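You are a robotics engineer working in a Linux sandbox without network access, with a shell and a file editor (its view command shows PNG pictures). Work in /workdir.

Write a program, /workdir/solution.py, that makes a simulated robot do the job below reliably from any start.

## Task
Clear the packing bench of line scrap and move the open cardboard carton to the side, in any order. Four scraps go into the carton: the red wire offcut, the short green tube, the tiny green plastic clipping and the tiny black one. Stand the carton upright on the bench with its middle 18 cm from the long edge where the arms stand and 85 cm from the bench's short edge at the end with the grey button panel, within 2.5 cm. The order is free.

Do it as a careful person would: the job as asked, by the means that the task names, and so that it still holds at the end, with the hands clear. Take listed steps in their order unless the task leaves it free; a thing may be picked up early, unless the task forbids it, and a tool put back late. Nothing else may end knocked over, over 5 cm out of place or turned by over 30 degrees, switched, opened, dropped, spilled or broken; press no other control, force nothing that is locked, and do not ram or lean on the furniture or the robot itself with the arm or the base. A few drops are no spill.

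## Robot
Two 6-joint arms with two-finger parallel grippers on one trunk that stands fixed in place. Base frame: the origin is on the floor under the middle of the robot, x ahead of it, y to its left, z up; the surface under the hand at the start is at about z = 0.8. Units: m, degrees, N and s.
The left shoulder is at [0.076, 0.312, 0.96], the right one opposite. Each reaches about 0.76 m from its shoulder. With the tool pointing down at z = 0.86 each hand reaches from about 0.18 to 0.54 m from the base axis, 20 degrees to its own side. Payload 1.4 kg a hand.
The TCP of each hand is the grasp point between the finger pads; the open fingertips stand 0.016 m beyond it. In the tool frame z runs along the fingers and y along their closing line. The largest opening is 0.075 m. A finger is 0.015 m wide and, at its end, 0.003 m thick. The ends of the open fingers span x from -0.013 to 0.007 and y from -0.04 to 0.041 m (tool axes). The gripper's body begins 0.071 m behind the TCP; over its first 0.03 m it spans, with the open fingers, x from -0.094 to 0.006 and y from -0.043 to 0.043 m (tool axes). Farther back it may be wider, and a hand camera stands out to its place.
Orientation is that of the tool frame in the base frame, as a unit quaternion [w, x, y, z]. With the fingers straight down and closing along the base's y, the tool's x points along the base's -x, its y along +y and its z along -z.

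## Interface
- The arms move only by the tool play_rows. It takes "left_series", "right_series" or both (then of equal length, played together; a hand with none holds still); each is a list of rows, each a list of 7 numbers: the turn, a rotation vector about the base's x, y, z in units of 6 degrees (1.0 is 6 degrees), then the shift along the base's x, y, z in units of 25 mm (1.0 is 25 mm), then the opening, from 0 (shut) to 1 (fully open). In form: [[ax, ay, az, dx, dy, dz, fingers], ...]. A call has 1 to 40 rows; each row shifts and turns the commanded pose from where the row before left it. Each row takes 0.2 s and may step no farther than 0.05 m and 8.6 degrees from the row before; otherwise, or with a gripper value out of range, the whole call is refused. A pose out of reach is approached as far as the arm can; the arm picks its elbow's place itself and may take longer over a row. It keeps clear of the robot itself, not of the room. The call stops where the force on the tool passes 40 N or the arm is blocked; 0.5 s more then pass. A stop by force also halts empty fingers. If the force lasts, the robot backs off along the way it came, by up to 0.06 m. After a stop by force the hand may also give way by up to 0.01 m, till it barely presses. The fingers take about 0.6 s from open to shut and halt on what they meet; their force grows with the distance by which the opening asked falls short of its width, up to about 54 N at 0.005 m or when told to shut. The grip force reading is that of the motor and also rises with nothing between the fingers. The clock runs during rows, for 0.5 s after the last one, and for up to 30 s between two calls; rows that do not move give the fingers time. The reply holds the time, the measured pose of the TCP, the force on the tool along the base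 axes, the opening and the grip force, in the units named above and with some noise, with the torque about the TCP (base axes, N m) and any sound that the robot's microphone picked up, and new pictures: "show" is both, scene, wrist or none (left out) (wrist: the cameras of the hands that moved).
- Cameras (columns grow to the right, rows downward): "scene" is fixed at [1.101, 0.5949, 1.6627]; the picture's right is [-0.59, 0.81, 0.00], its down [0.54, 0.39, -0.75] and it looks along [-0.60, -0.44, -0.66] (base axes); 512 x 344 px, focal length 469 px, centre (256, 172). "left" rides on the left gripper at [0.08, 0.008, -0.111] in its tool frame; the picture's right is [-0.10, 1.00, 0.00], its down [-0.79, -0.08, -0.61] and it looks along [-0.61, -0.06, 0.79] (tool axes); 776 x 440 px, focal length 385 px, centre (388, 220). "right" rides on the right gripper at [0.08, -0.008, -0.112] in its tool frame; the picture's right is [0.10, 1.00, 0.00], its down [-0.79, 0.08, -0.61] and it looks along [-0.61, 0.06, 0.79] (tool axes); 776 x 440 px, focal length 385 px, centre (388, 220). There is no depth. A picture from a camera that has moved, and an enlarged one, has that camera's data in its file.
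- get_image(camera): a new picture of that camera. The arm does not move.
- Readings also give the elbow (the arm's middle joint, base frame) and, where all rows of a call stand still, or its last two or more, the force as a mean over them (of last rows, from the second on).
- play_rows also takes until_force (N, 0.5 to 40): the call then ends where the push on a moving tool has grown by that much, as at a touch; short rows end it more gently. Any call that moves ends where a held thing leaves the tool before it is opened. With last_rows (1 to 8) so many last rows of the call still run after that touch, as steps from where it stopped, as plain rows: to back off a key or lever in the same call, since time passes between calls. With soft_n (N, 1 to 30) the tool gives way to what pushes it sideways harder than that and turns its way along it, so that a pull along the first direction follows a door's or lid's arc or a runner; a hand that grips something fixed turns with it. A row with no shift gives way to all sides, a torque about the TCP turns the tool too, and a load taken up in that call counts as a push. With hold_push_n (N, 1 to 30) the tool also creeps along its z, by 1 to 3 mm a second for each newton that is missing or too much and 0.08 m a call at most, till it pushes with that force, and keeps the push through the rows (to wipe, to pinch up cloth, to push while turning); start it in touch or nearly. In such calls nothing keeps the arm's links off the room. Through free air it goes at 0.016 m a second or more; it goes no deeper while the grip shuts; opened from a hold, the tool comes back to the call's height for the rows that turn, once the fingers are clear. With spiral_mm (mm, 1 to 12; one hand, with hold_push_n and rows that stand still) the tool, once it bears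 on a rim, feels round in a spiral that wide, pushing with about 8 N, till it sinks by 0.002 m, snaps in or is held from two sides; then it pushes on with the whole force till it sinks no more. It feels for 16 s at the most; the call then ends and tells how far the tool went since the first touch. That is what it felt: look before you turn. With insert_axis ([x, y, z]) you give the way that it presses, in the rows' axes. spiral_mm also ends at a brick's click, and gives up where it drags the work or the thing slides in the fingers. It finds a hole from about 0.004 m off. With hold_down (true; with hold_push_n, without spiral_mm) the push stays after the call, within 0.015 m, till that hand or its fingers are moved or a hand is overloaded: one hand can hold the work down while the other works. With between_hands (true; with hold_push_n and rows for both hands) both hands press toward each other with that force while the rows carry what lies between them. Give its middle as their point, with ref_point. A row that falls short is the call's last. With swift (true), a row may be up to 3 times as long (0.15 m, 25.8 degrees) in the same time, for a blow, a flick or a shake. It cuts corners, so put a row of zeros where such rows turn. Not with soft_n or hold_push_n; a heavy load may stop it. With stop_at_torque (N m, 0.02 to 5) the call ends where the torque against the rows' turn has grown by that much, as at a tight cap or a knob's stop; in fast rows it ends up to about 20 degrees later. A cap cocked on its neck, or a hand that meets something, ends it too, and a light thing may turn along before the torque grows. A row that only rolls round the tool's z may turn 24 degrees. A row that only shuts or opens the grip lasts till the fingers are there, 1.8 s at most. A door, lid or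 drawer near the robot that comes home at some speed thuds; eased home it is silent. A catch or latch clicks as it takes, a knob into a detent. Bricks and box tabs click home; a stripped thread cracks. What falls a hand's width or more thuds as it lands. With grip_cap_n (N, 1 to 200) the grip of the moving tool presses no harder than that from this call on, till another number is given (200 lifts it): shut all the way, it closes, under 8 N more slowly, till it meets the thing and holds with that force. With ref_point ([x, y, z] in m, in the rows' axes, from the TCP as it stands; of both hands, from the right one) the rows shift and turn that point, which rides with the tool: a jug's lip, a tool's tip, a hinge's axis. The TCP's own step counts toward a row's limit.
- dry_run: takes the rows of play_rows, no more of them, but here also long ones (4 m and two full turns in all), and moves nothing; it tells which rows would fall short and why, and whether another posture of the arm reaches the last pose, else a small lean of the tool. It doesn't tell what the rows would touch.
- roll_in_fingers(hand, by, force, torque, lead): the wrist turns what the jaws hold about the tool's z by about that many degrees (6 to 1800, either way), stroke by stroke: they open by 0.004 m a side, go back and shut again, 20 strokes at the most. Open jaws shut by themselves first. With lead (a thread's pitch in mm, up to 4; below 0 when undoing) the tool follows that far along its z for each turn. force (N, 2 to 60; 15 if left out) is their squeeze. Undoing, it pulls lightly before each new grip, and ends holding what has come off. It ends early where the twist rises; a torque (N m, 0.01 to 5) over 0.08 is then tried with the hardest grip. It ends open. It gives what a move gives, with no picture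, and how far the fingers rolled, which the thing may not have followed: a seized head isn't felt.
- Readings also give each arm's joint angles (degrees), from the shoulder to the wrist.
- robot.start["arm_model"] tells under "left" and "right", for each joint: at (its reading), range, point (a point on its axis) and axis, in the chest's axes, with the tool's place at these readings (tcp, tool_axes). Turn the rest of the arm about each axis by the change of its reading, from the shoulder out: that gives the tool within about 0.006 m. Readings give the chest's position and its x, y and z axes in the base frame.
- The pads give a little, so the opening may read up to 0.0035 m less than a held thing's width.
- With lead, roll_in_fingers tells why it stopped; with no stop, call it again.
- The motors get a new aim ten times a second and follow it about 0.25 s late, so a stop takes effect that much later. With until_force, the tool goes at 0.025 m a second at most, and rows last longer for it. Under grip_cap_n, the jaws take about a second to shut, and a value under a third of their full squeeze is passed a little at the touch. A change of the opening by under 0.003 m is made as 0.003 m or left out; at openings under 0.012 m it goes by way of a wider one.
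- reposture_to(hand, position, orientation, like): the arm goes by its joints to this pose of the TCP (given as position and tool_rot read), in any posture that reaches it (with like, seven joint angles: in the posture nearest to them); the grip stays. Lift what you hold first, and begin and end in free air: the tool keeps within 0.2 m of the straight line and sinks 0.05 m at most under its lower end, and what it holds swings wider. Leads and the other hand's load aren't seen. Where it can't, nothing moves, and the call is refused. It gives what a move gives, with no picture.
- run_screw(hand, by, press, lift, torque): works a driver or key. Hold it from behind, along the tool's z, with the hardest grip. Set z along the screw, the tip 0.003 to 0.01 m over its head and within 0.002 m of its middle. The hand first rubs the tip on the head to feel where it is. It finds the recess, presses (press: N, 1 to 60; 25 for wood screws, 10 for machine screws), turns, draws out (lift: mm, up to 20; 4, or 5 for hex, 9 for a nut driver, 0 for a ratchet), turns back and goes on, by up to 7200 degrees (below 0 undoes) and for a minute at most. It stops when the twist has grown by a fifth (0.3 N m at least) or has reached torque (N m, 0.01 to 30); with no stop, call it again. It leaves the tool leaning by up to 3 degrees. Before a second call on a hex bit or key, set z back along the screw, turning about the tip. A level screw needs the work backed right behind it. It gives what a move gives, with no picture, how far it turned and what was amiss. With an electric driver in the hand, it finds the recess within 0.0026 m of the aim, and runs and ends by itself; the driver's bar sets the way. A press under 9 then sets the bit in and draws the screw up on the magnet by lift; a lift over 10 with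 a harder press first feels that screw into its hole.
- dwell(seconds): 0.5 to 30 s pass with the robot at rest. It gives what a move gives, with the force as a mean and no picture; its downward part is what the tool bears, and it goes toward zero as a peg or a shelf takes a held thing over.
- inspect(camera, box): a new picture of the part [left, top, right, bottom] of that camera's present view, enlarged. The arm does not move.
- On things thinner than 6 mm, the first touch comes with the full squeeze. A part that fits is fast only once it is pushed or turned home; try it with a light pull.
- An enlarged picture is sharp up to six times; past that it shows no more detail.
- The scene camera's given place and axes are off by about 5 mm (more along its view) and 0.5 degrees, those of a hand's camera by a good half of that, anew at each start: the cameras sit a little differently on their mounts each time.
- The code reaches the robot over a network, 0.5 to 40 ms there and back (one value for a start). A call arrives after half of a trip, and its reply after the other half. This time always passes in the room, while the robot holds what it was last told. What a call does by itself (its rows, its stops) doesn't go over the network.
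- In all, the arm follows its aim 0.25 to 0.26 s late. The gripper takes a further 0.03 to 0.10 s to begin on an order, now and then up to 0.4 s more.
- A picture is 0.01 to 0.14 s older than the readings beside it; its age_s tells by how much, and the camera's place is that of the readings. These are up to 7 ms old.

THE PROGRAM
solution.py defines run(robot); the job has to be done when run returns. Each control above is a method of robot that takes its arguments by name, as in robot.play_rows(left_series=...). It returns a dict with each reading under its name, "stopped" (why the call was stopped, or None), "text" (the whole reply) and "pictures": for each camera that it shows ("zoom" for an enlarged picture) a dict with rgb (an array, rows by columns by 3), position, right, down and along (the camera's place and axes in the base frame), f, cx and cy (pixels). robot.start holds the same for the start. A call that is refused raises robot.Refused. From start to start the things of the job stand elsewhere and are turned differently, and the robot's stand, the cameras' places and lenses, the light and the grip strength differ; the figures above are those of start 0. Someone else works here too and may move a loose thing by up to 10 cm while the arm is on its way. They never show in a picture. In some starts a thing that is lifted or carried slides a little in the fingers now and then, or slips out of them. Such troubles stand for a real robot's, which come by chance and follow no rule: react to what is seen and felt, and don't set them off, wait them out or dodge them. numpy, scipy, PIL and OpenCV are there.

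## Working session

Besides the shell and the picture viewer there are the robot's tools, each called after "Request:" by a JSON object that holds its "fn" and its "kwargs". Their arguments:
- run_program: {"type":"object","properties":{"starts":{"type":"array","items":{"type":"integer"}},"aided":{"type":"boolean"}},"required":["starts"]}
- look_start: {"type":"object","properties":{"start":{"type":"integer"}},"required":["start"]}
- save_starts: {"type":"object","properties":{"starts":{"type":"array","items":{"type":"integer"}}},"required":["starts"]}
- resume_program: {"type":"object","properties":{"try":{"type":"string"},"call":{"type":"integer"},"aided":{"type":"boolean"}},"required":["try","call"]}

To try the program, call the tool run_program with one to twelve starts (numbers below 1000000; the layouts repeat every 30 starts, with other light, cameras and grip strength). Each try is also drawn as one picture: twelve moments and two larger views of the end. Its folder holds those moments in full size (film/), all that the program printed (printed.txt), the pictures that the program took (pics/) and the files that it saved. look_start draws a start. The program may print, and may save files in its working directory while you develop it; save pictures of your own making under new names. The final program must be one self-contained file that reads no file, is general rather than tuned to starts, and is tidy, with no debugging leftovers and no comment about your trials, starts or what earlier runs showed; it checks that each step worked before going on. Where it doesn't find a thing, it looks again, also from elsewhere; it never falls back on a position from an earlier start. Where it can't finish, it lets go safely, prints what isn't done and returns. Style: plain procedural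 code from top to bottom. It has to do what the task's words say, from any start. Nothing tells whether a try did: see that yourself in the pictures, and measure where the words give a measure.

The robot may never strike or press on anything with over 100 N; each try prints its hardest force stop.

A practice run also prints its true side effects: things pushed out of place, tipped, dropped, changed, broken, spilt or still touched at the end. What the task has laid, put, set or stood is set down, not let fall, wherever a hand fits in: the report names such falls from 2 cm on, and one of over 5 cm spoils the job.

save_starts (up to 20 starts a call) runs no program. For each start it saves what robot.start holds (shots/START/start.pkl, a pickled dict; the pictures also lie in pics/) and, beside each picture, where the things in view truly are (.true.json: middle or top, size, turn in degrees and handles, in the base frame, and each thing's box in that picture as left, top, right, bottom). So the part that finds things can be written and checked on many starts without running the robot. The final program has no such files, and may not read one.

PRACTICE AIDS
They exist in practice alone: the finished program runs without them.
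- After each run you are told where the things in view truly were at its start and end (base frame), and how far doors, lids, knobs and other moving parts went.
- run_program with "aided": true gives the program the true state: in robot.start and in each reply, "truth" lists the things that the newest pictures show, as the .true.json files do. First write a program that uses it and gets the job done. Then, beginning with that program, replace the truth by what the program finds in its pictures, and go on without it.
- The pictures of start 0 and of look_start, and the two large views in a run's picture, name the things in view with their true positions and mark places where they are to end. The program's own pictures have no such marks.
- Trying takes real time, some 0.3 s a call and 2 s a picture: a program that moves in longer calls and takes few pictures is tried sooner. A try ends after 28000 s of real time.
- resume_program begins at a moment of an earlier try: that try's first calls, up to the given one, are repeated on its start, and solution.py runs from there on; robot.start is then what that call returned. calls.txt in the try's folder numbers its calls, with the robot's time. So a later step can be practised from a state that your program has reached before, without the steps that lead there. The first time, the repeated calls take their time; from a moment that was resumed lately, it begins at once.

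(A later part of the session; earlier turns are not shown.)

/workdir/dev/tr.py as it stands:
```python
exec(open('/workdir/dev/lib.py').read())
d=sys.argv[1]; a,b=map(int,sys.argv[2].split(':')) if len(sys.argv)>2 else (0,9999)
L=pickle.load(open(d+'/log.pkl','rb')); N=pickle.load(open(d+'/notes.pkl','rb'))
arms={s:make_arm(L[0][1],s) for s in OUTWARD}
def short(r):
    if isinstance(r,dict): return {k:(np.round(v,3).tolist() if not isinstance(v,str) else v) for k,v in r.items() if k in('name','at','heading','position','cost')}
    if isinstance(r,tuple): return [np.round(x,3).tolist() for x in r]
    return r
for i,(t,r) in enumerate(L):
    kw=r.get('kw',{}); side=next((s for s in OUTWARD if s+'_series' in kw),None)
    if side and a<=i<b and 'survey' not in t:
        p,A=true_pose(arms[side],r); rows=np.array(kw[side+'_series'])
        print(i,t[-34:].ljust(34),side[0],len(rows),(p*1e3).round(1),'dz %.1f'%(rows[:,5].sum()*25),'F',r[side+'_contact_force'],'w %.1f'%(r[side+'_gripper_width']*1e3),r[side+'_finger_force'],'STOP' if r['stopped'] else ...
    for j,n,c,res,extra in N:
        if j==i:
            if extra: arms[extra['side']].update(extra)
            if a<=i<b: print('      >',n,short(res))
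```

Request:
{"fn": "run_program", "kwargs": {"starts": [0,2,4,9,12,19,23,24,25,27], "aided": true}}

```text
start 0: the program ran to its end; ended at 413 s after 171 calls; force stops 0; side effects: none; picture: runs/010_start0/film.png
truly, at the start (base frame, m): red wire offcut middle [0.358, 0.513, 0.804], turned 116.0 degrees; open cardboard box middle [0.618, 0.147, 0.89], turned -90.0 degrees; plastic clipping middle [0.616, 0.347, 0.803], turned 68.0 degrees; packing bench top [0.73, 0.025, 0.8], turned -90.0 degrees; green tube offcut middle [0.523, -0.526, 0.804], turned 110.0 degrees; pen middle [0.63, 0.5, 0.805], turned -96.0 degrees; shipping label middle [0.64, -0.64, 0.801], turned -85.0 degrees
truly, at the end (base frame, m): red wire offcut middle [0.454, -0.157, 0.81], turned 100.0 degrees; open cardboard box middle [0.489, -0.152, 0.89], turned -90.0 degrees; plastic clipping middle [0.523, -0.155, 0.809], turned -92.0 degrees; packing bench top [0.73, 0.025, 0.8], turned -90.0 degrees; green tube offcut middle [0.543, -0.123, 0.81], turned -93.0 degrees
truly, parts that move: barcode scanner trigger turns from 0 (shut) to 12 (open) degrees: -0 at the start, -0 to -0 on the way, -0 at the end; tare key slides from 0 (shut) to 2 (open) mm: -0 at the start, -0 to -0 on the way, -0 at the end
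Done: the four scraps lie in the carton, which stands 0.007 m from its place.

start 2: the program ran to its end; ended at 714 s after 400 calls; force stops 0; side effects: pen was pushed out of place; picture: runs/010_start2/film.png
truly, at the start (base frame, m): red wire offcut middle [0.579, 0.513, 0.804], turned 86.0 degrees; open cardboard box middle [0.55, 0.038, 0.89], turned -90.0 degrees; plastic clipping middle [0.588, 0.376, 0.803], turned -106.0 degrees; packing bench top [0.83, 0.025, 0.8], turned -90.0 degrees; green tube offcut middle [0.624, -0.506, 0.804], turned 63.0 degrees; plastic clipping middle [0.567, -0.544, 0.803], turned 100.0 degrees; pen middle [0.73, 0.5, 0.805], turned -96.0 degrees; marker pen middle [0.8, 0.48, 0.809], turned -82.0 degrees
truly, at the end (base frame, m): red wire offcut middle [0.595, -0.04, 0.81], turned -29.0 degrees; open cardboard box middle [0.593, -0.15, 0.89], turned -90.0 degrees; plastic clipping middle [0.585, 0.375, 0.803], turned -108.0 degrees; packing bench top [0.83, 0.025, 0.8], turned -90.0 degrees; green tube offcut middle [0.688, -0.557, 0.804], turned 63.0 degrees
truly, parts that move: tare key slides from 0 (shut) to 2 (open) mm: -0 at the start, -0 to -0 on the way, -0 at the end
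39 [stopped] pack_scrap/pick_up/move stopped in row 6 (left hand): the held thing left the tool; the commanded pose is now the measured one
56 [stopped] pack_scrap/put_in_carton/come_above/move stopped in row 13 (left hand): the held thing left the tool; the commanded pose is now the measured one
Not done: not seen in the carton: red wire, green clipping, green tube

start 4: the program ran to its end; ended at 401 s after 175 calls; force stops 0; side effects: none; picture: runs/010_start4/film.png
truly, at the start (base frame, m): red wire offcut middle [0.397, 0.414, 0.804], turned -29.0 degrees; open cardboard box middle [0.611, 0.209, 0.89], turned -90.0 degrees; plastic clipping middle [0.524, 0.488, 0.803], turned -38.0 degrees; packing bench top [0.73, 0.075, 0.8], turned -90.0 degrees; green tube offcut middle [0.38, -0.309, 0.804], turned -16.0 degrees; pen middle [0.63, 0.55, 0.805], turned -96.0 degrees; shipping label middle [0.64, -0.59, 0.801], turned -85.0 degrees; packing tape roll middle [0.66, 0.75, 0.824], turned -90.0 degrees; marker pen middle [0.7, 0.53, 0.809], turned -82.0 degrees; shipping label middle [0.73, -0.58, 0.801], turned -94.0 degrees
truly, at the end (base frame, m): red wire offcut middle [0.518, -0.132, 0.81], turned -82.0 degrees; open cardboard box middle [0.492, -0.101, 0.89], turned -89.0 degrees; plastic clipping middle [0.528, -0.106, 0.809], turned -93.0 degrees; packing bench top [0.73, 0.075, 0.8], turned -90.0 degrees
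truly, parts that move: barcode scanner trigger turns from 0 (shut) to 12 (open) degrees: -0 at the start, -0 to -0 on the way, -0 at the end; tare key slides from 0 (shut) to 2 (open) mm: -0 at the start, -0 to -0 on the way, -0 at the end
Done: the four scraps lie in the carton, which stands 0.007 m from its place.

start 9: the program ran to its end; ended at 366 s after 162 calls; force stops 0; side effects: none; picture: runs/010_start9/film.png
truly, at the start (base frame, m): red wire offcut middle [0.535, 0.487, 0.804], turned 160.0 degrees; open cardboard box middle [0.472, -0.056, 0.89], turned -90.0 degrees; plastic clipping middle [0.547, 0.377, 0.803], turned 45.0 degrees; packing bench top [0.78, -0.025, 0.8], turned -90.0 degrees; green tube offcut middle [0.514, -0.504, 0.804], turned 108.0 degrees; pen middle [0.68, 0.45, 0.805], turned -96.0 degrees; marker pen middle [0.75, 0.43, 0.809], turned -82.0 degrees
truly, at the end (base frame, m): red wire offcut middle [0.583, -0.178, 0.81], turned -126.0 degrees; open cardboard box middle [0.542, -0.198, 0.89], turned -91.0 degrees; plastic clipping middle [0.513, -0.199, 0.809], turned 70.0 degrees; packing bench top [0.78, -0.025, 0.8], turned -90.0 degrees; green tube offcut middle [0.583, -0.223, 0.814], turned 121.0 degrees
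truly, parts that move: barcode scanner trigger turns from 0 (shut) to 12 (open) degrees: -0 at the start, -0 to -0 on the way, -0 at the end; tare key slides from 0 (shut) to 2 (open) mm: -0 at the start, -0 to -0 on the way, -0 at the end
Done: the four scraps lie in the carton, which stands 0.006 m from its place.

start 12: the program ran to its end; ended at 477 s after 203 calls; force stops 0; side effects: none; picture: runs/010_start12/film.png
truly, at the start (base frame, m): red wire offcut middle [0.504, 0.264, 0.804], turned -115.0 degrees; open cardboard box middle [0.571, -0.016, 0.89], turned -90.0 degrees; plastic clipping middle [0.502, 0.411, 0.803], turned 37.0 degrees; packing bench top [0.73, -0.025, 0.8], turned -90.0 degrees; green tube offcut middle [0.511, -0.454, 0.804], turned 110.0 degrees; plastic clipping middle [0.63, -0.436, 0.803], turned -153.0 degrees; pen middle [0.63, 0.45, 0.805], turned -96.0 degrees
truly, at the end (base frame, m): red wire offcut middle [0.51, -0.244, 0.81], turned -89.0 degrees; open cardboard box middle [0.494, -0.213, 0.89], turned -91.0 degrees; plastic clipping middle [0.518, -0.215, 0.809], turned -87.0 degrees; packing bench top [0.73, -0.025, 0.8], turned -90.0 degrees; green tube offcut middle [0.468, -0.182, 0.81], turned -105.0 degrees
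truly, parts that move: barcode scanner trigger turns from 0 (shut) to 12 (open) degrees: -0 at the start, -0 to -0 on the way, -0 at the end; tare key slides from 0 (shut) to 2 (open) mm: -0 at the start, -0 to -0 on the way, -0 at the end
Done: the four scraps lie in the carton, which stands 0.008 m from its place.

start 19: the program ran to its end; ended at 343 s after 151 calls; force stops 0; side effects: none; picture: runs/010_start19/film.png
truly, at the start (base frame, m): red wire offcut middle [0.445, 0.459, 0.804], turned -136.0 degrees; open cardboard box middle [0.419, 0.021, 0.89], turned -90.0 degrees; plastic clipping middle [0.462, 0.318, 0.803], turned 77.0 degrees; packing bench top [0.73, 0.025, 0.8], turned -90.0 degrees; green tube offcut middle [0.421, -0.5, 0.804], turned 91.0 degrees; plastic clipping middle [0.615, -0.5, 0.803], turned -122.0 degrees; pen middle [0.63, 0.5, 0.805], turned -96.0 degrees; marker pen middle [0.7, 0.48, 0.809], turned -82.0 degrees; packing tape roll middle [0.66, 0.7, 0.824], turned -90.0 degrees; shipping label middle [0.64, -0.64, 0.801], turned -85.0 degrees
truly, at the end (base frame, m): red wire offcut middle [0.498, -0.179, 0.81], turned 93.0 degrees; open cardboard box middle [0.491, -0.152, 0.89], turned -89.0 degrees; plastic clipping middle [0.506, -0.121, 0.809], turned -115.0 degrees; packing bench top [0.73, 0.025, 0.8], turned -90.0 degrees; green tube offcut middle [0.467, -0.151, 0.81], turned -97.0 degrees; plastic clipping middle [0.532, -0.093, 0.809], turned -88.0 degrees
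truly, parts that move: barcode scanner trigger turns from 0 (shut) to 12 (open) degrees: -0 at the start, -0 to -0 on the way, -0 at the end; tare key slides from 0 (shut) to 2 (open) mm: -0 at the start, -0 to -0 on the way, -0 at the end
Done: the four scraps lie in the carton, which stands 0.006 m from its place.

start 23: the program ran to its end; ended at 357 s after 154 calls; force stops 0; side effects: none; picture: runs/010_start23/film.png
truly, at the start (base frame, m): red wire offcut middle [0.543, 0.509, 0.804], turned -76.0 degrees; open cardboard box middle [0.521, 0.059, 0.89], turned -90.0 degrees; plastic clipping middle [0.417, 0.375, 0.803], turned -118.0 degrees; packing bench top [0.73, 0.025, 0.8], turned -90.0 degrees; green tube offcut middle [0.505, -0.408, 0.804], turned -96.0 degrees; plastic clipping middle [0.526, -0.528, 0.803], turned -76.0 degrees; pen middle [0.63, 0.5, 0.805], turned -96.0 degrees; packing tape roll middle [0.66, 0.7, 0.824], turned -90.0 degrees; marker pen middle [0.7, 0.48, 0.809], turned -82.0 degrees; shipping label middle [0.64, -0.64, 0.801], turned -85.0 degrees
truly, at the end (base frame, m): red wire offcut middle [0.474, -0.184, 0.81], turned -93.0 degrees; open cardboard box middle [0.492, -0.155, 0.89], turned -90.0 degrees; plastic clipping middle [0.532, -0.182, 0.809], turned 94.0 degrees; packing bench top [0.73, 0.025, 0.8], turned -90.0 degrees; green tube offcut middle [0.531, -0.124, 0.81], turned -98.0 degrees; plastic clipping middle [0.464, -0.122, 0.811], turned 78.0 degrees
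truly, parts that move: barcode scanner trigger turns from 0 (shut) to 12 (open) degrees: -0 at the start, -0 to -0 on the way, -0 at the end; tare key slides from 0 (shut) to 2 (open) mm: -0 at the start, -0 to -0 on the way, -0 at the end
Done: the four scraps lie in the carton, which stands 0.006 m from its place.

start 24: the program ran to its end; ended at 329 s after 145 calls; force stops 0; side effects: none; picture: runs/010_start24/film.png
truly, at the start (base frame, m): red wire offcut middle [0.425, 0.472, 0.804], turned -53.0 degrees; open cardboard box middle [0.459, 0.08, 0.89], turned -90.0 degrees; plastic clipping middle [0.677, 0.386, 0.803], turned -174.0 degrees; packing bench top [0.73, 0.025, 0.8], turned -90.0 degrees; green tube offcut middle [0.539, -0.447, 0.804], turned -169.0 degrees; plastic clipping middle [0.471, -0.462, 0.803], turned -32.0 degrees; pen middle [0.63, 0.5, 0.805], turned -96.0 degrees; marker pen middle [0.7, 0.48, 0.809], turned -82.0 degrees; packing tape roll middle [0.66, 0.7, 0.824], turned -90.0 degrees; shipping label middle [0.64, -0.64, 0.801], turned -85.0 degrees
truly, at the end (base frame, m): red wire offcut middle [0.453, -0.144, 0.81], turned 67.0 degrees; open cardboard box middle [0.49, -0.15, 0.89], turned -90.0 degrees; plastic clipping middle [0.495, -0.18, 0.809], turned 112.0 degrees; packing bench top [0.73, 0.025, 0.8], turned -90.0 degrees; green tube offcut middle [0.526, -0.117, 0.81], turned -104.0 degrees; plastic clipping middle [0.498, -0.093, 0.809], turned 59.0 degrees
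truly, parts that move: barcode scanner trigger turns from 0 (shut) to 12 (open) degrees: -0 at the start, -0 to -0 on the way, -0 at the end; tare key slides from 0 (shut) to 2 (open) mm: -0 at the start, -0 to -0 on the way, -0 at the end
Done: the four scraps lie in the carton, which stands 0.006 m from its place.

start 25: the program ran to its end; ended at 332 s after 147 calls; force stops 0; side effects: none; picture: runs/010_start25/film.png
truly, at the start (base frame, m): red wire offcut middle [0.375, 0.52, 0.804], turned 29.0 degrees; open cardboard box middle [0.499, 0.186, 0.89], turned -90.0 degrees; packing bench top [0.73, 0.125, 0.8], turned -90.0 degrees; green tube offcut middle [0.49, -0.364, 0.804], turned -96.0 degrees; plastic clipping middle [0.566, -0.436, 0.803], turned -64.0 degrees; shipping label middle [0.64, -0.54, 0.801], turned -85.0 degrees; shipping label middle [0.73, -0.53, 0.801], turned -94.0 degrees; pen middle [0.63, 0.6, 0.805], turned -96.0 degrees; marker pen middle [0.7, 0.58, 0.809], turned -82.0 degrees
truly, at the end (base frame, m): red wire offcut middle [0.452, -0.037, 0.81], turned -67.0 degrees; open cardboard box middle [0.483, -0.044, 0.89], turned -89.0 degrees; plastic clipping middle [0.523, -0.075, 0.809], turned -76.0 degrees; packing bench top [0.73, 0.125, 0.8], turned -90.0 degrees; green tube offcut middle [0.483, -0.014, 0.81], turned -88.0 degrees
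truly, parts that move: tare key slides from 0 (shut) to 2 (open) mm: -0 at the start, -0 to -0 on the way, -0 at the end
Done: the four scraps lie in the carton, which stands 0.004 m from its place.

start 27: the program ran to its end; ended at 460 s after 197 calls; force stops 0; side effects: none; picture: runs/010_start27/film.png
truly, at the start (base frame, m): red wire offcut middle [0.357, 0.5, 0.804], turned -123.0 degrees; open cardboard box middle [0.447, 0.138, 0.89], turned -93.0 degrees; plastic clipping middle [0.666, 0.36, 0.803], turned -148.0 degrees; packing bench top [0.73, 0.025, 0.8], turned -90.0 degrees; green tube offcut middle [0.478, -0.491, 0.804], turned 117.0 degrees; plastic clipping middle [0.628, -0.462, 0.803], turned -174.0 degrees; pen middle [0.63, 0.5, 0.805], turned -96.0 degrees; packing tape roll middle [0.66, 0.7, 0.824], turned -90.0 degrees; marker pen middle [0.7, 0.48, 0.809], turned -82.0 degrees; shipping label middle [0.64, -0.64, 0.801], turned -85.0 degrees
truly, at the end (base frame, m): red wire offcut middle [0.506, -0.141, 0.81], turned 59.0 degrees; open cardboard box middle [0.506, -0.151, 0.89], turned -90.0 degrees; plastic clipping middle [0.676, 0.35, 0.803], turned -136.0 degrees; packing bench top [0.73, 0.025, 0.8], turned -90.0 degrees
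truly, parts that move: barcode scanner trigger turns from 0 (shut) to 12 (open) degrees: -0 at the start, -0 to -0 on the way, -0 at the end; tare key slides from 0 (shut) to 2 (open) mm: -0 at the start, -0 to -0 on the way, -0 at the end
125 [stopped] pack_scrap/put_in_carton/come_above/move stopped in row 8 (right hand): the held thing left the tool; the commanded pose is now the measured one
Not done: not seen in the carton: green clipping
```

```bash
cd /workdir && python3 dev/tr.py runs/010_start2 28:135 | sed 's/  */ /g' | grep -v "fit_carton\|carton_has_moved False" | cut -c1-130
```

```text
 > calibrate 765
 > find_goal [[0.599, -0.149], -0.4]
 > agree_on {'name': 'red wire', 'at': [0.583, 0.512], 'heading': -89.332}
 > agree_on {'name': 'green clipping', 'at': [0.583, 0.375], 'heading': 72.359}
 > agree_on {'name': 'green tube', 'at': [0.619, -0.505], 'heading': 63.646}
 > agree_on {'name': 'black clipping', 'at': [0.562, -0.542], 'heading': -78.721}
 > choose_place [0.549 0.039 0. ]
 > plan_grasp {'position': [0.582, 0.507, 0.819], 'cost': 0.728}
31 pack_scrap/pick_up/come_above/move l 13 [ 554. 497.6 1060.7] dz 1.0 F [-5.1, -1.4, -2.4] w 41.4 0.1 
33 pack_scrap/pick_up/move l 13 [574.1 505.6 849. ] dz -200.8 F [8.4, 2.1, 0.2] w 41.4 0.0 
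 > sight_close {'at': [0.588, 0.513], 'heading': 92.345}
34 pack_scrap/pick_up/touch_down/move l 7 [585.1 508.8 826.8] dz -32.2 F [-7.0, -2.0, 0.0] w 41.4 0.0 
35 pack_scrap/pick_up/touch_down l 1 [587. 509. 825.1] dz -3.0 F [-5.1, -1.7, 0.5] w 41.4 0.1 
36 pack_scrap/pick_up/touch_down l 1 [585.3 507.8 815.5] dz -3.0 F [5.6, 2.6, 0.4] w 41.4 0.1 
37 pack_scrap/pick_up/touch_down l 1 [585.2 507.9 815.2] dz -3.0 F [6.2, 2.7, 2.4] w 41.4 0.2 
38 pack_scrap/pick_up/set_fingers l 4 [585.2 507.6 817.4] dz 0.0 F [0.5, 0.4, 1.3] w 6.2 40.5 
39 pack_scrap/pick_up/move l 15 [574.6 504. 914.4] dz 242.0 F [7.0, 2.8, 1.8] w 0.0 0.0 STOP 
40 ictures/make_ready/lift_clear/move l 11 [ 555. 495.9 1048.8] dz 142.4 F [12.0, 4.5, 6.2] w 0.0 0.1 
41 h_scrap/look_at/take_pictures/move l 8 [ 506.4 418.5 1053.2] dz -1.1 F [7.0, 2.9, 3.2] w 0.0 0.0 
42 h_scrap/look_at/take_pictures/move l 11 [ 437.3 434.8 1055.2] dz 0.0 F [8.6, 4.2, 6.0] w 0.0 0.1 
43 h_scrap/look_at/take_pictures/move l 11 [ 421.6 468.7 1054.6] dz 0.3 F [6.0, 3.3, 3.3] w 0.0 0.2 
44 h_scrap/look_at/take_pictures/move l 12 [ 474.8 494.6 1059.3] dz 0.4 F [-4.7, -0.8, -3.5] w 0.0 0.1 
 > agree_on {'name': 'red wire', 'at': [0.692, 0.518], 'heading': -34.774}
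 > choose_place [0.549 0.039 0. ]
 > plan_grasp {'position': [0.684, 0.516, 0.82], 'cost': 5.279}
45 pack_scrap/pick_up/come_above/move l 13 [ 659.8 508.4 1059.3] dz 0.0 F [-5.1, -1.1, -1.9] w 41.9 0.0 
47 pack_scrap/pick_up/move l 13 [676.6 514.2 857.4] dz -199.4 F [4.2, 1.3, 1.2] w 41.9 0.0 
 > sight_close {'at': [0.688, 0.514], 'heading': 147.566}
48 pack_scrap/pick_up/touch_down/move l 8 [678.4 514.7 829.6] dz -31.9 F [-4.9, -2.7, 1.7] w 41.9 0.1 
49 pack_scrap/pick_up/touch_down l 1 [679. 514. 823.7] dz -3.0 F [-8.3, -3.0, 0.1] w 41.9 0.0 
50 pack_scrap/pick_up/touch_down l 1 [680.3 514.3 824.4] dz -3.0 F [0.1, 1.2, 1.6] w 41.9 0.1 
51 pack_scrap/pick_up/touch_down l 1 [678.5 512.6 816.2] dz -3.0 F [4.4, 2.0, 0.6] w 41.9 0.0 
52 pack_scrap/pick_up/touch_down l 1 [679.1 512. 815.2] dz -3.0 F [2.7, 1.9, 1.0] w 41.9 0.1 
53 pack_scrap/pick_up/touch_down l 1 [680.7 511.7 815.3] dz -3.0 F [0.3, 1.3, 0.6] w 41.9 0.0 
54 pack_scrap/pick_up/set_fingers l 4 [682.8 512.2 813.3] dz 0.0 F [4.4, 2.6, 1.3] w 6.4 36.3 
55 pack_scrap/pick_up/move l 15 [ 663. 508.3 1046.1] dz 246.3 F [-2.0, -0.8, -1.7] w 6.4 37.3 
 > plan_drop {'position': [0.549, 0.014, 0.824], 'cost': 1.201}
56 crap/put_in_carton/come_above/move l 17 [ 576.1 74.8 1047. ] dz -0.6 F [-5.1, 2.3, -3.0] w 0.0 0.1 STOP 
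57 h_scrap/look_at/take_pictures/move l 20 [ 462.1 70.1 1052.7] dz 9.0 F [2.1, 0.5, -0.3] w 0.0 0.0 
58 h_scrap/look_at/take_pictures/move l 11 [ 423.6 129.2 1056.6] dz 0.0 F [1.2, -1.6, 0.4] w 0.0 0.1 
59 h_scrap/look_at/take_pictures/move l 11 [ 438. 164.3 1054.8] dz 0.3 F [2.9, -1.3, 0.8] w 0.0 0.0 
60 h_scrap/look_at/take_pictures/move l 12 [ 491.9 145.8 1060.2] dz 0.4 F [-3.3, 2.6, -1.7] w 0.0 0.1 
 > agree_on None
61 h_scrap/look_at/take_pictures/move l 26 [ 439.2 39.1 1055.7] dz -0.8 F [0.9, 0.6, 0.8] w 0.0 0.1 
62 h_scrap/look_at/take_pictures/move l 11 [ 408.8 99. 1054.5] dz 0.0 F [3.2, -0.9, 0.8] w 0.0 0.1 
63 h_scrap/look_at/take_pictures/move l 11 [ 424.6 130.8 1055.4] dz 0.3 F [1.7, 0.1, 0.9] w 0.0 0.0 
64 h_scrap/look_at/take_pictures/move l 12 [ 476.9 108.6 1061.1] dz 0.4 F [-1.2, 1.6, -0.1] w 0.0 0.0 
 > agree_on None
 > calibrate 433
 > calibrate 662
 > agree_on None
 > choose_place [0.549 0.039 0. ]
 > plan_grasp {'position': [0.582, 0.372, 0.817], 'cost': 0.099}
91 pack_scrap/pick_up/come_above/move l 13 [ 551.1 369.3 1060.9] dz 1.1 F [-10.5, -1.0, -7.2] w 41.9 0.2 
93 pack_scrap/pick_up/move l 13 [578. 373.3 847.7] dz -202.5 F [8.2, 1.5, 0.2] w 41.9 0.0 
 > sight_close {'at': [0.587, 0.374], 'heading': 73.559}
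94 pack_scrap/pick_up/touch_down/move l 7 [588.1 373.2 827.5] dz -32.5 F [-4.7, 0.0, 0.0] w 41.9 0.1 
95 pack_scrap/pick_up/touch_down l 1 [585.4 371. 816.6] dz -3.0 F [2.2, 0.9, -0.4] w 41.9 0.0 
96 pack_scrap/pick_up/touch_down l 1 [585.1 371.1 814.1] dz -3.0 F [6.9, 0.2, 0.9] w 41.9 0.0 
97 pack_scrap/pick_up/touch_down l 1 [585.1 371.2 813.7] dz -3.0 F [4.8, 1.1, 2.4] w 41.9 0.1 
98 pack_scrap/pick_up/set_fingers l 4 [588.1 370.9 817.9] dz 0.0 F [1.9, 0.8, 1.5] w 8.7 34.4 
99 pack_scrap/pick_up/move l 15 [ 554.9 367.9 1049. ] dz 244.0 F [4.0, 0.5, 1.7] w 8.7 33.9 
 > plan_drop {'position': [0.579, 0.039, 0.822], 'cost': 0.768}
100 crap/put_in_carton/come_above/move l 12 [ 556.4 51.3 1054.6] dz 0.3 F [3.4, -2.0, 2.3] w 8.7 34.7 
102 _scrap/put_in_carton/set_down/move l 16 [574.9 42. 915.8] dz -197.9 F [0.8, -0.9, 0.0] w 8.7 34.3 
103 in_carton/set_down/touch_down/move l 16 [575.5 42.2 921. ] dz -31.6 F [-4.3, 0.8, 0.2] w 8.7 34.4 
104 /put_in_carton/set_down/touch_down l 1 [577.1 40.4 916.8] dz -3.0 F [-2.3, 0.9, 1.6] w 8.7 34.4 
105 /put_in_carton/set_down/touch_down l 1 [577.6 40.1 914. ] dz -3.0 F [-1.6, 1.2, 1.3] w 8.7 34.1 
106 /put_in_carton/set_down/touch_down l 1 [579.1 39.7 910.9] dz -3.0 F [-2.0, 1.0, 2.9] w 8.7 33.8 
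107 /put_in_carton/set_down/touch_down l 1 [578.7 39.2 908.6] dz -3.0 F [-0.9, 0.6, 1.3] w 8.7 34.5 
108 /put_in_carton/set_down/touch_down l 1 [578.5 38.6 908.2] dz -3.0 F [-0.7, -0.3, 1.0] w 8.7 34.3 
109 /put_in_carton/set_down/touch_down l 1 [575.8 39.8 890. ] dz -3.0 F [3.3, -0.7, 0.0] w 8.7 34.5 
110 /put_in_carton/set_down/touch_down l 1 [578.4 39.7 886.1] dz -3.0 F [6.3, -3.8, -1.7] w 8.7 34.2 
111 /put_in_carton/set_down/touch_down l 1 [578.2 39.4 882.4] dz -3.0 F [6.7, -4.4, -0.9] w 8.7 34.3 
112 /put_in_carton/set_down/touch_down l 1 [578.5 38.3 880.7] dz -3.0 F [4.3, -1.6, -0.7] w 8.7 34.2 
113 /put_in_carton/set_down/touch_down l 1 [579.4 39. 877.6] dz -3.0 F [9.2, -5.2, 0.9] w 8.7 34.3 
114 /put_in_carton/set_down/touch_down l 1 [577.4 38.1 873.7] dz -3.0 F [12.3, -6.3, 0.3] w 8.7 34.7 
115 /put_in_carton/set_down/touch_down l 1 [578.9 39.5 872.6] dz -3.0 F [1.9, -2.2, 0.0] w 8.7 34.4 
116 /put_in_carton/set_down/touch_down l 1 [579.8 38.5 871. ] dz -3.0 F [9.8, -5.0, 0.1] w 8.7 34.3 
117 /put_in_carton/set_down/touch_down l 1 [579.2 39.4 865.5] dz -3.0 F [6.7, -4.2, 1.1] w 8.7 33.8 
118 /put_in_carton/set_down/touch_down l 1 [579.5 39. 862.9] dz -3.0 F [9.7, -4.9, 0.8] w 8.7 34.3 
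119 /put_in_carton/set_down/touch_down l 1 [578.1 39.6 858.1] dz -3.0 F [7.0, -3.5, 0.1] w 8.7 34.0 
 > plan_drop {'position': [0.579, 0.039, 0.822], 'cost': 0.768}
120 e_above/make_ready/lift_clear/move l 16 [569. 46.1 991.1] dz 277.5 F [-4.7, 2.0, -0.5] w 8.7 34.3 
121 crap/put_in_carton/come_above/move l 5 [570. 45. 978.8] dz 0.0 F [-1.8, 1.4, 0.1] w 8.7 34.4 
123 _scrap/put_in_carton/set_down/move l 18 [570.3 44.5 969. ] dz -197.9 F [0.4, 0.0, 1.0] w 8.7 34.5 
124 in_carton/set_down/touch_down/move l 23 [568.5 45.6 974.3] dz -31.6 F [-1.2, 1.3, -0.4] w 8.7 34.7 
125 /put_in_carton/set_down/touch_down l 1 [568.5 45.6 975.1] dz -3.0 F [-1.1, -0.1, -1.4] w 8.7 34.4 
126 /put_in_carton/set_down/touch_down l 1 [569. 44.8 977.2] dz -3.0 F [-1.4, 0.7, -0.5] w 8.7 34.0 
127 /put_in_carton/set_down/touch_down l 1 [568.3 44.8 970.9] dz -3.0 F [2.8, -0.6, -1.6] w 8.7 35.0 
128 /put_in_carton/set_down/touch_down l 1 [569.8 43.9 970. ] dz -3.0 F [-0.5, 0.3, -0.8] w 8.7 34.7 
129 /put_in_carton/set_down/touch_down l 1 [569.8 43.9 970.1] dz -3.0 F [-1.1, -0.1, -0.7] w 8.7 34.4 
130 /put_in_carton/set_down/touch_down l 1 [572.3 42.1 976.4] dz -3.0 F [-2.2, 1.4, 0.7] w 8.7 34.0 
131 /put_in_carton/set_down/touch_down l 1 [572. 42.1 971.2] dz -3.0 F [-0.1, 0.0, 0.7] w 8.7 34.3 
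132 /put_in_carton/set_down/touch_down l 1 [575.8 40.6 970.2] dz -3.0 F [-1.7, 0.7, 1.4] w 8.7 34.8 
133 /put_in_carton/set_down/touch_down l 1 [576.8 39.7 965.6] dz -3.0 F [-0.9, -0.2, 1.3] w 8.7 34.3 
134 /put_in_carton/set_down/touch_down l 1 [577.7 39.8 963.5] dz -3.0 F [-0.7, 0.0, 0.5] w 8.7 34.2 
```

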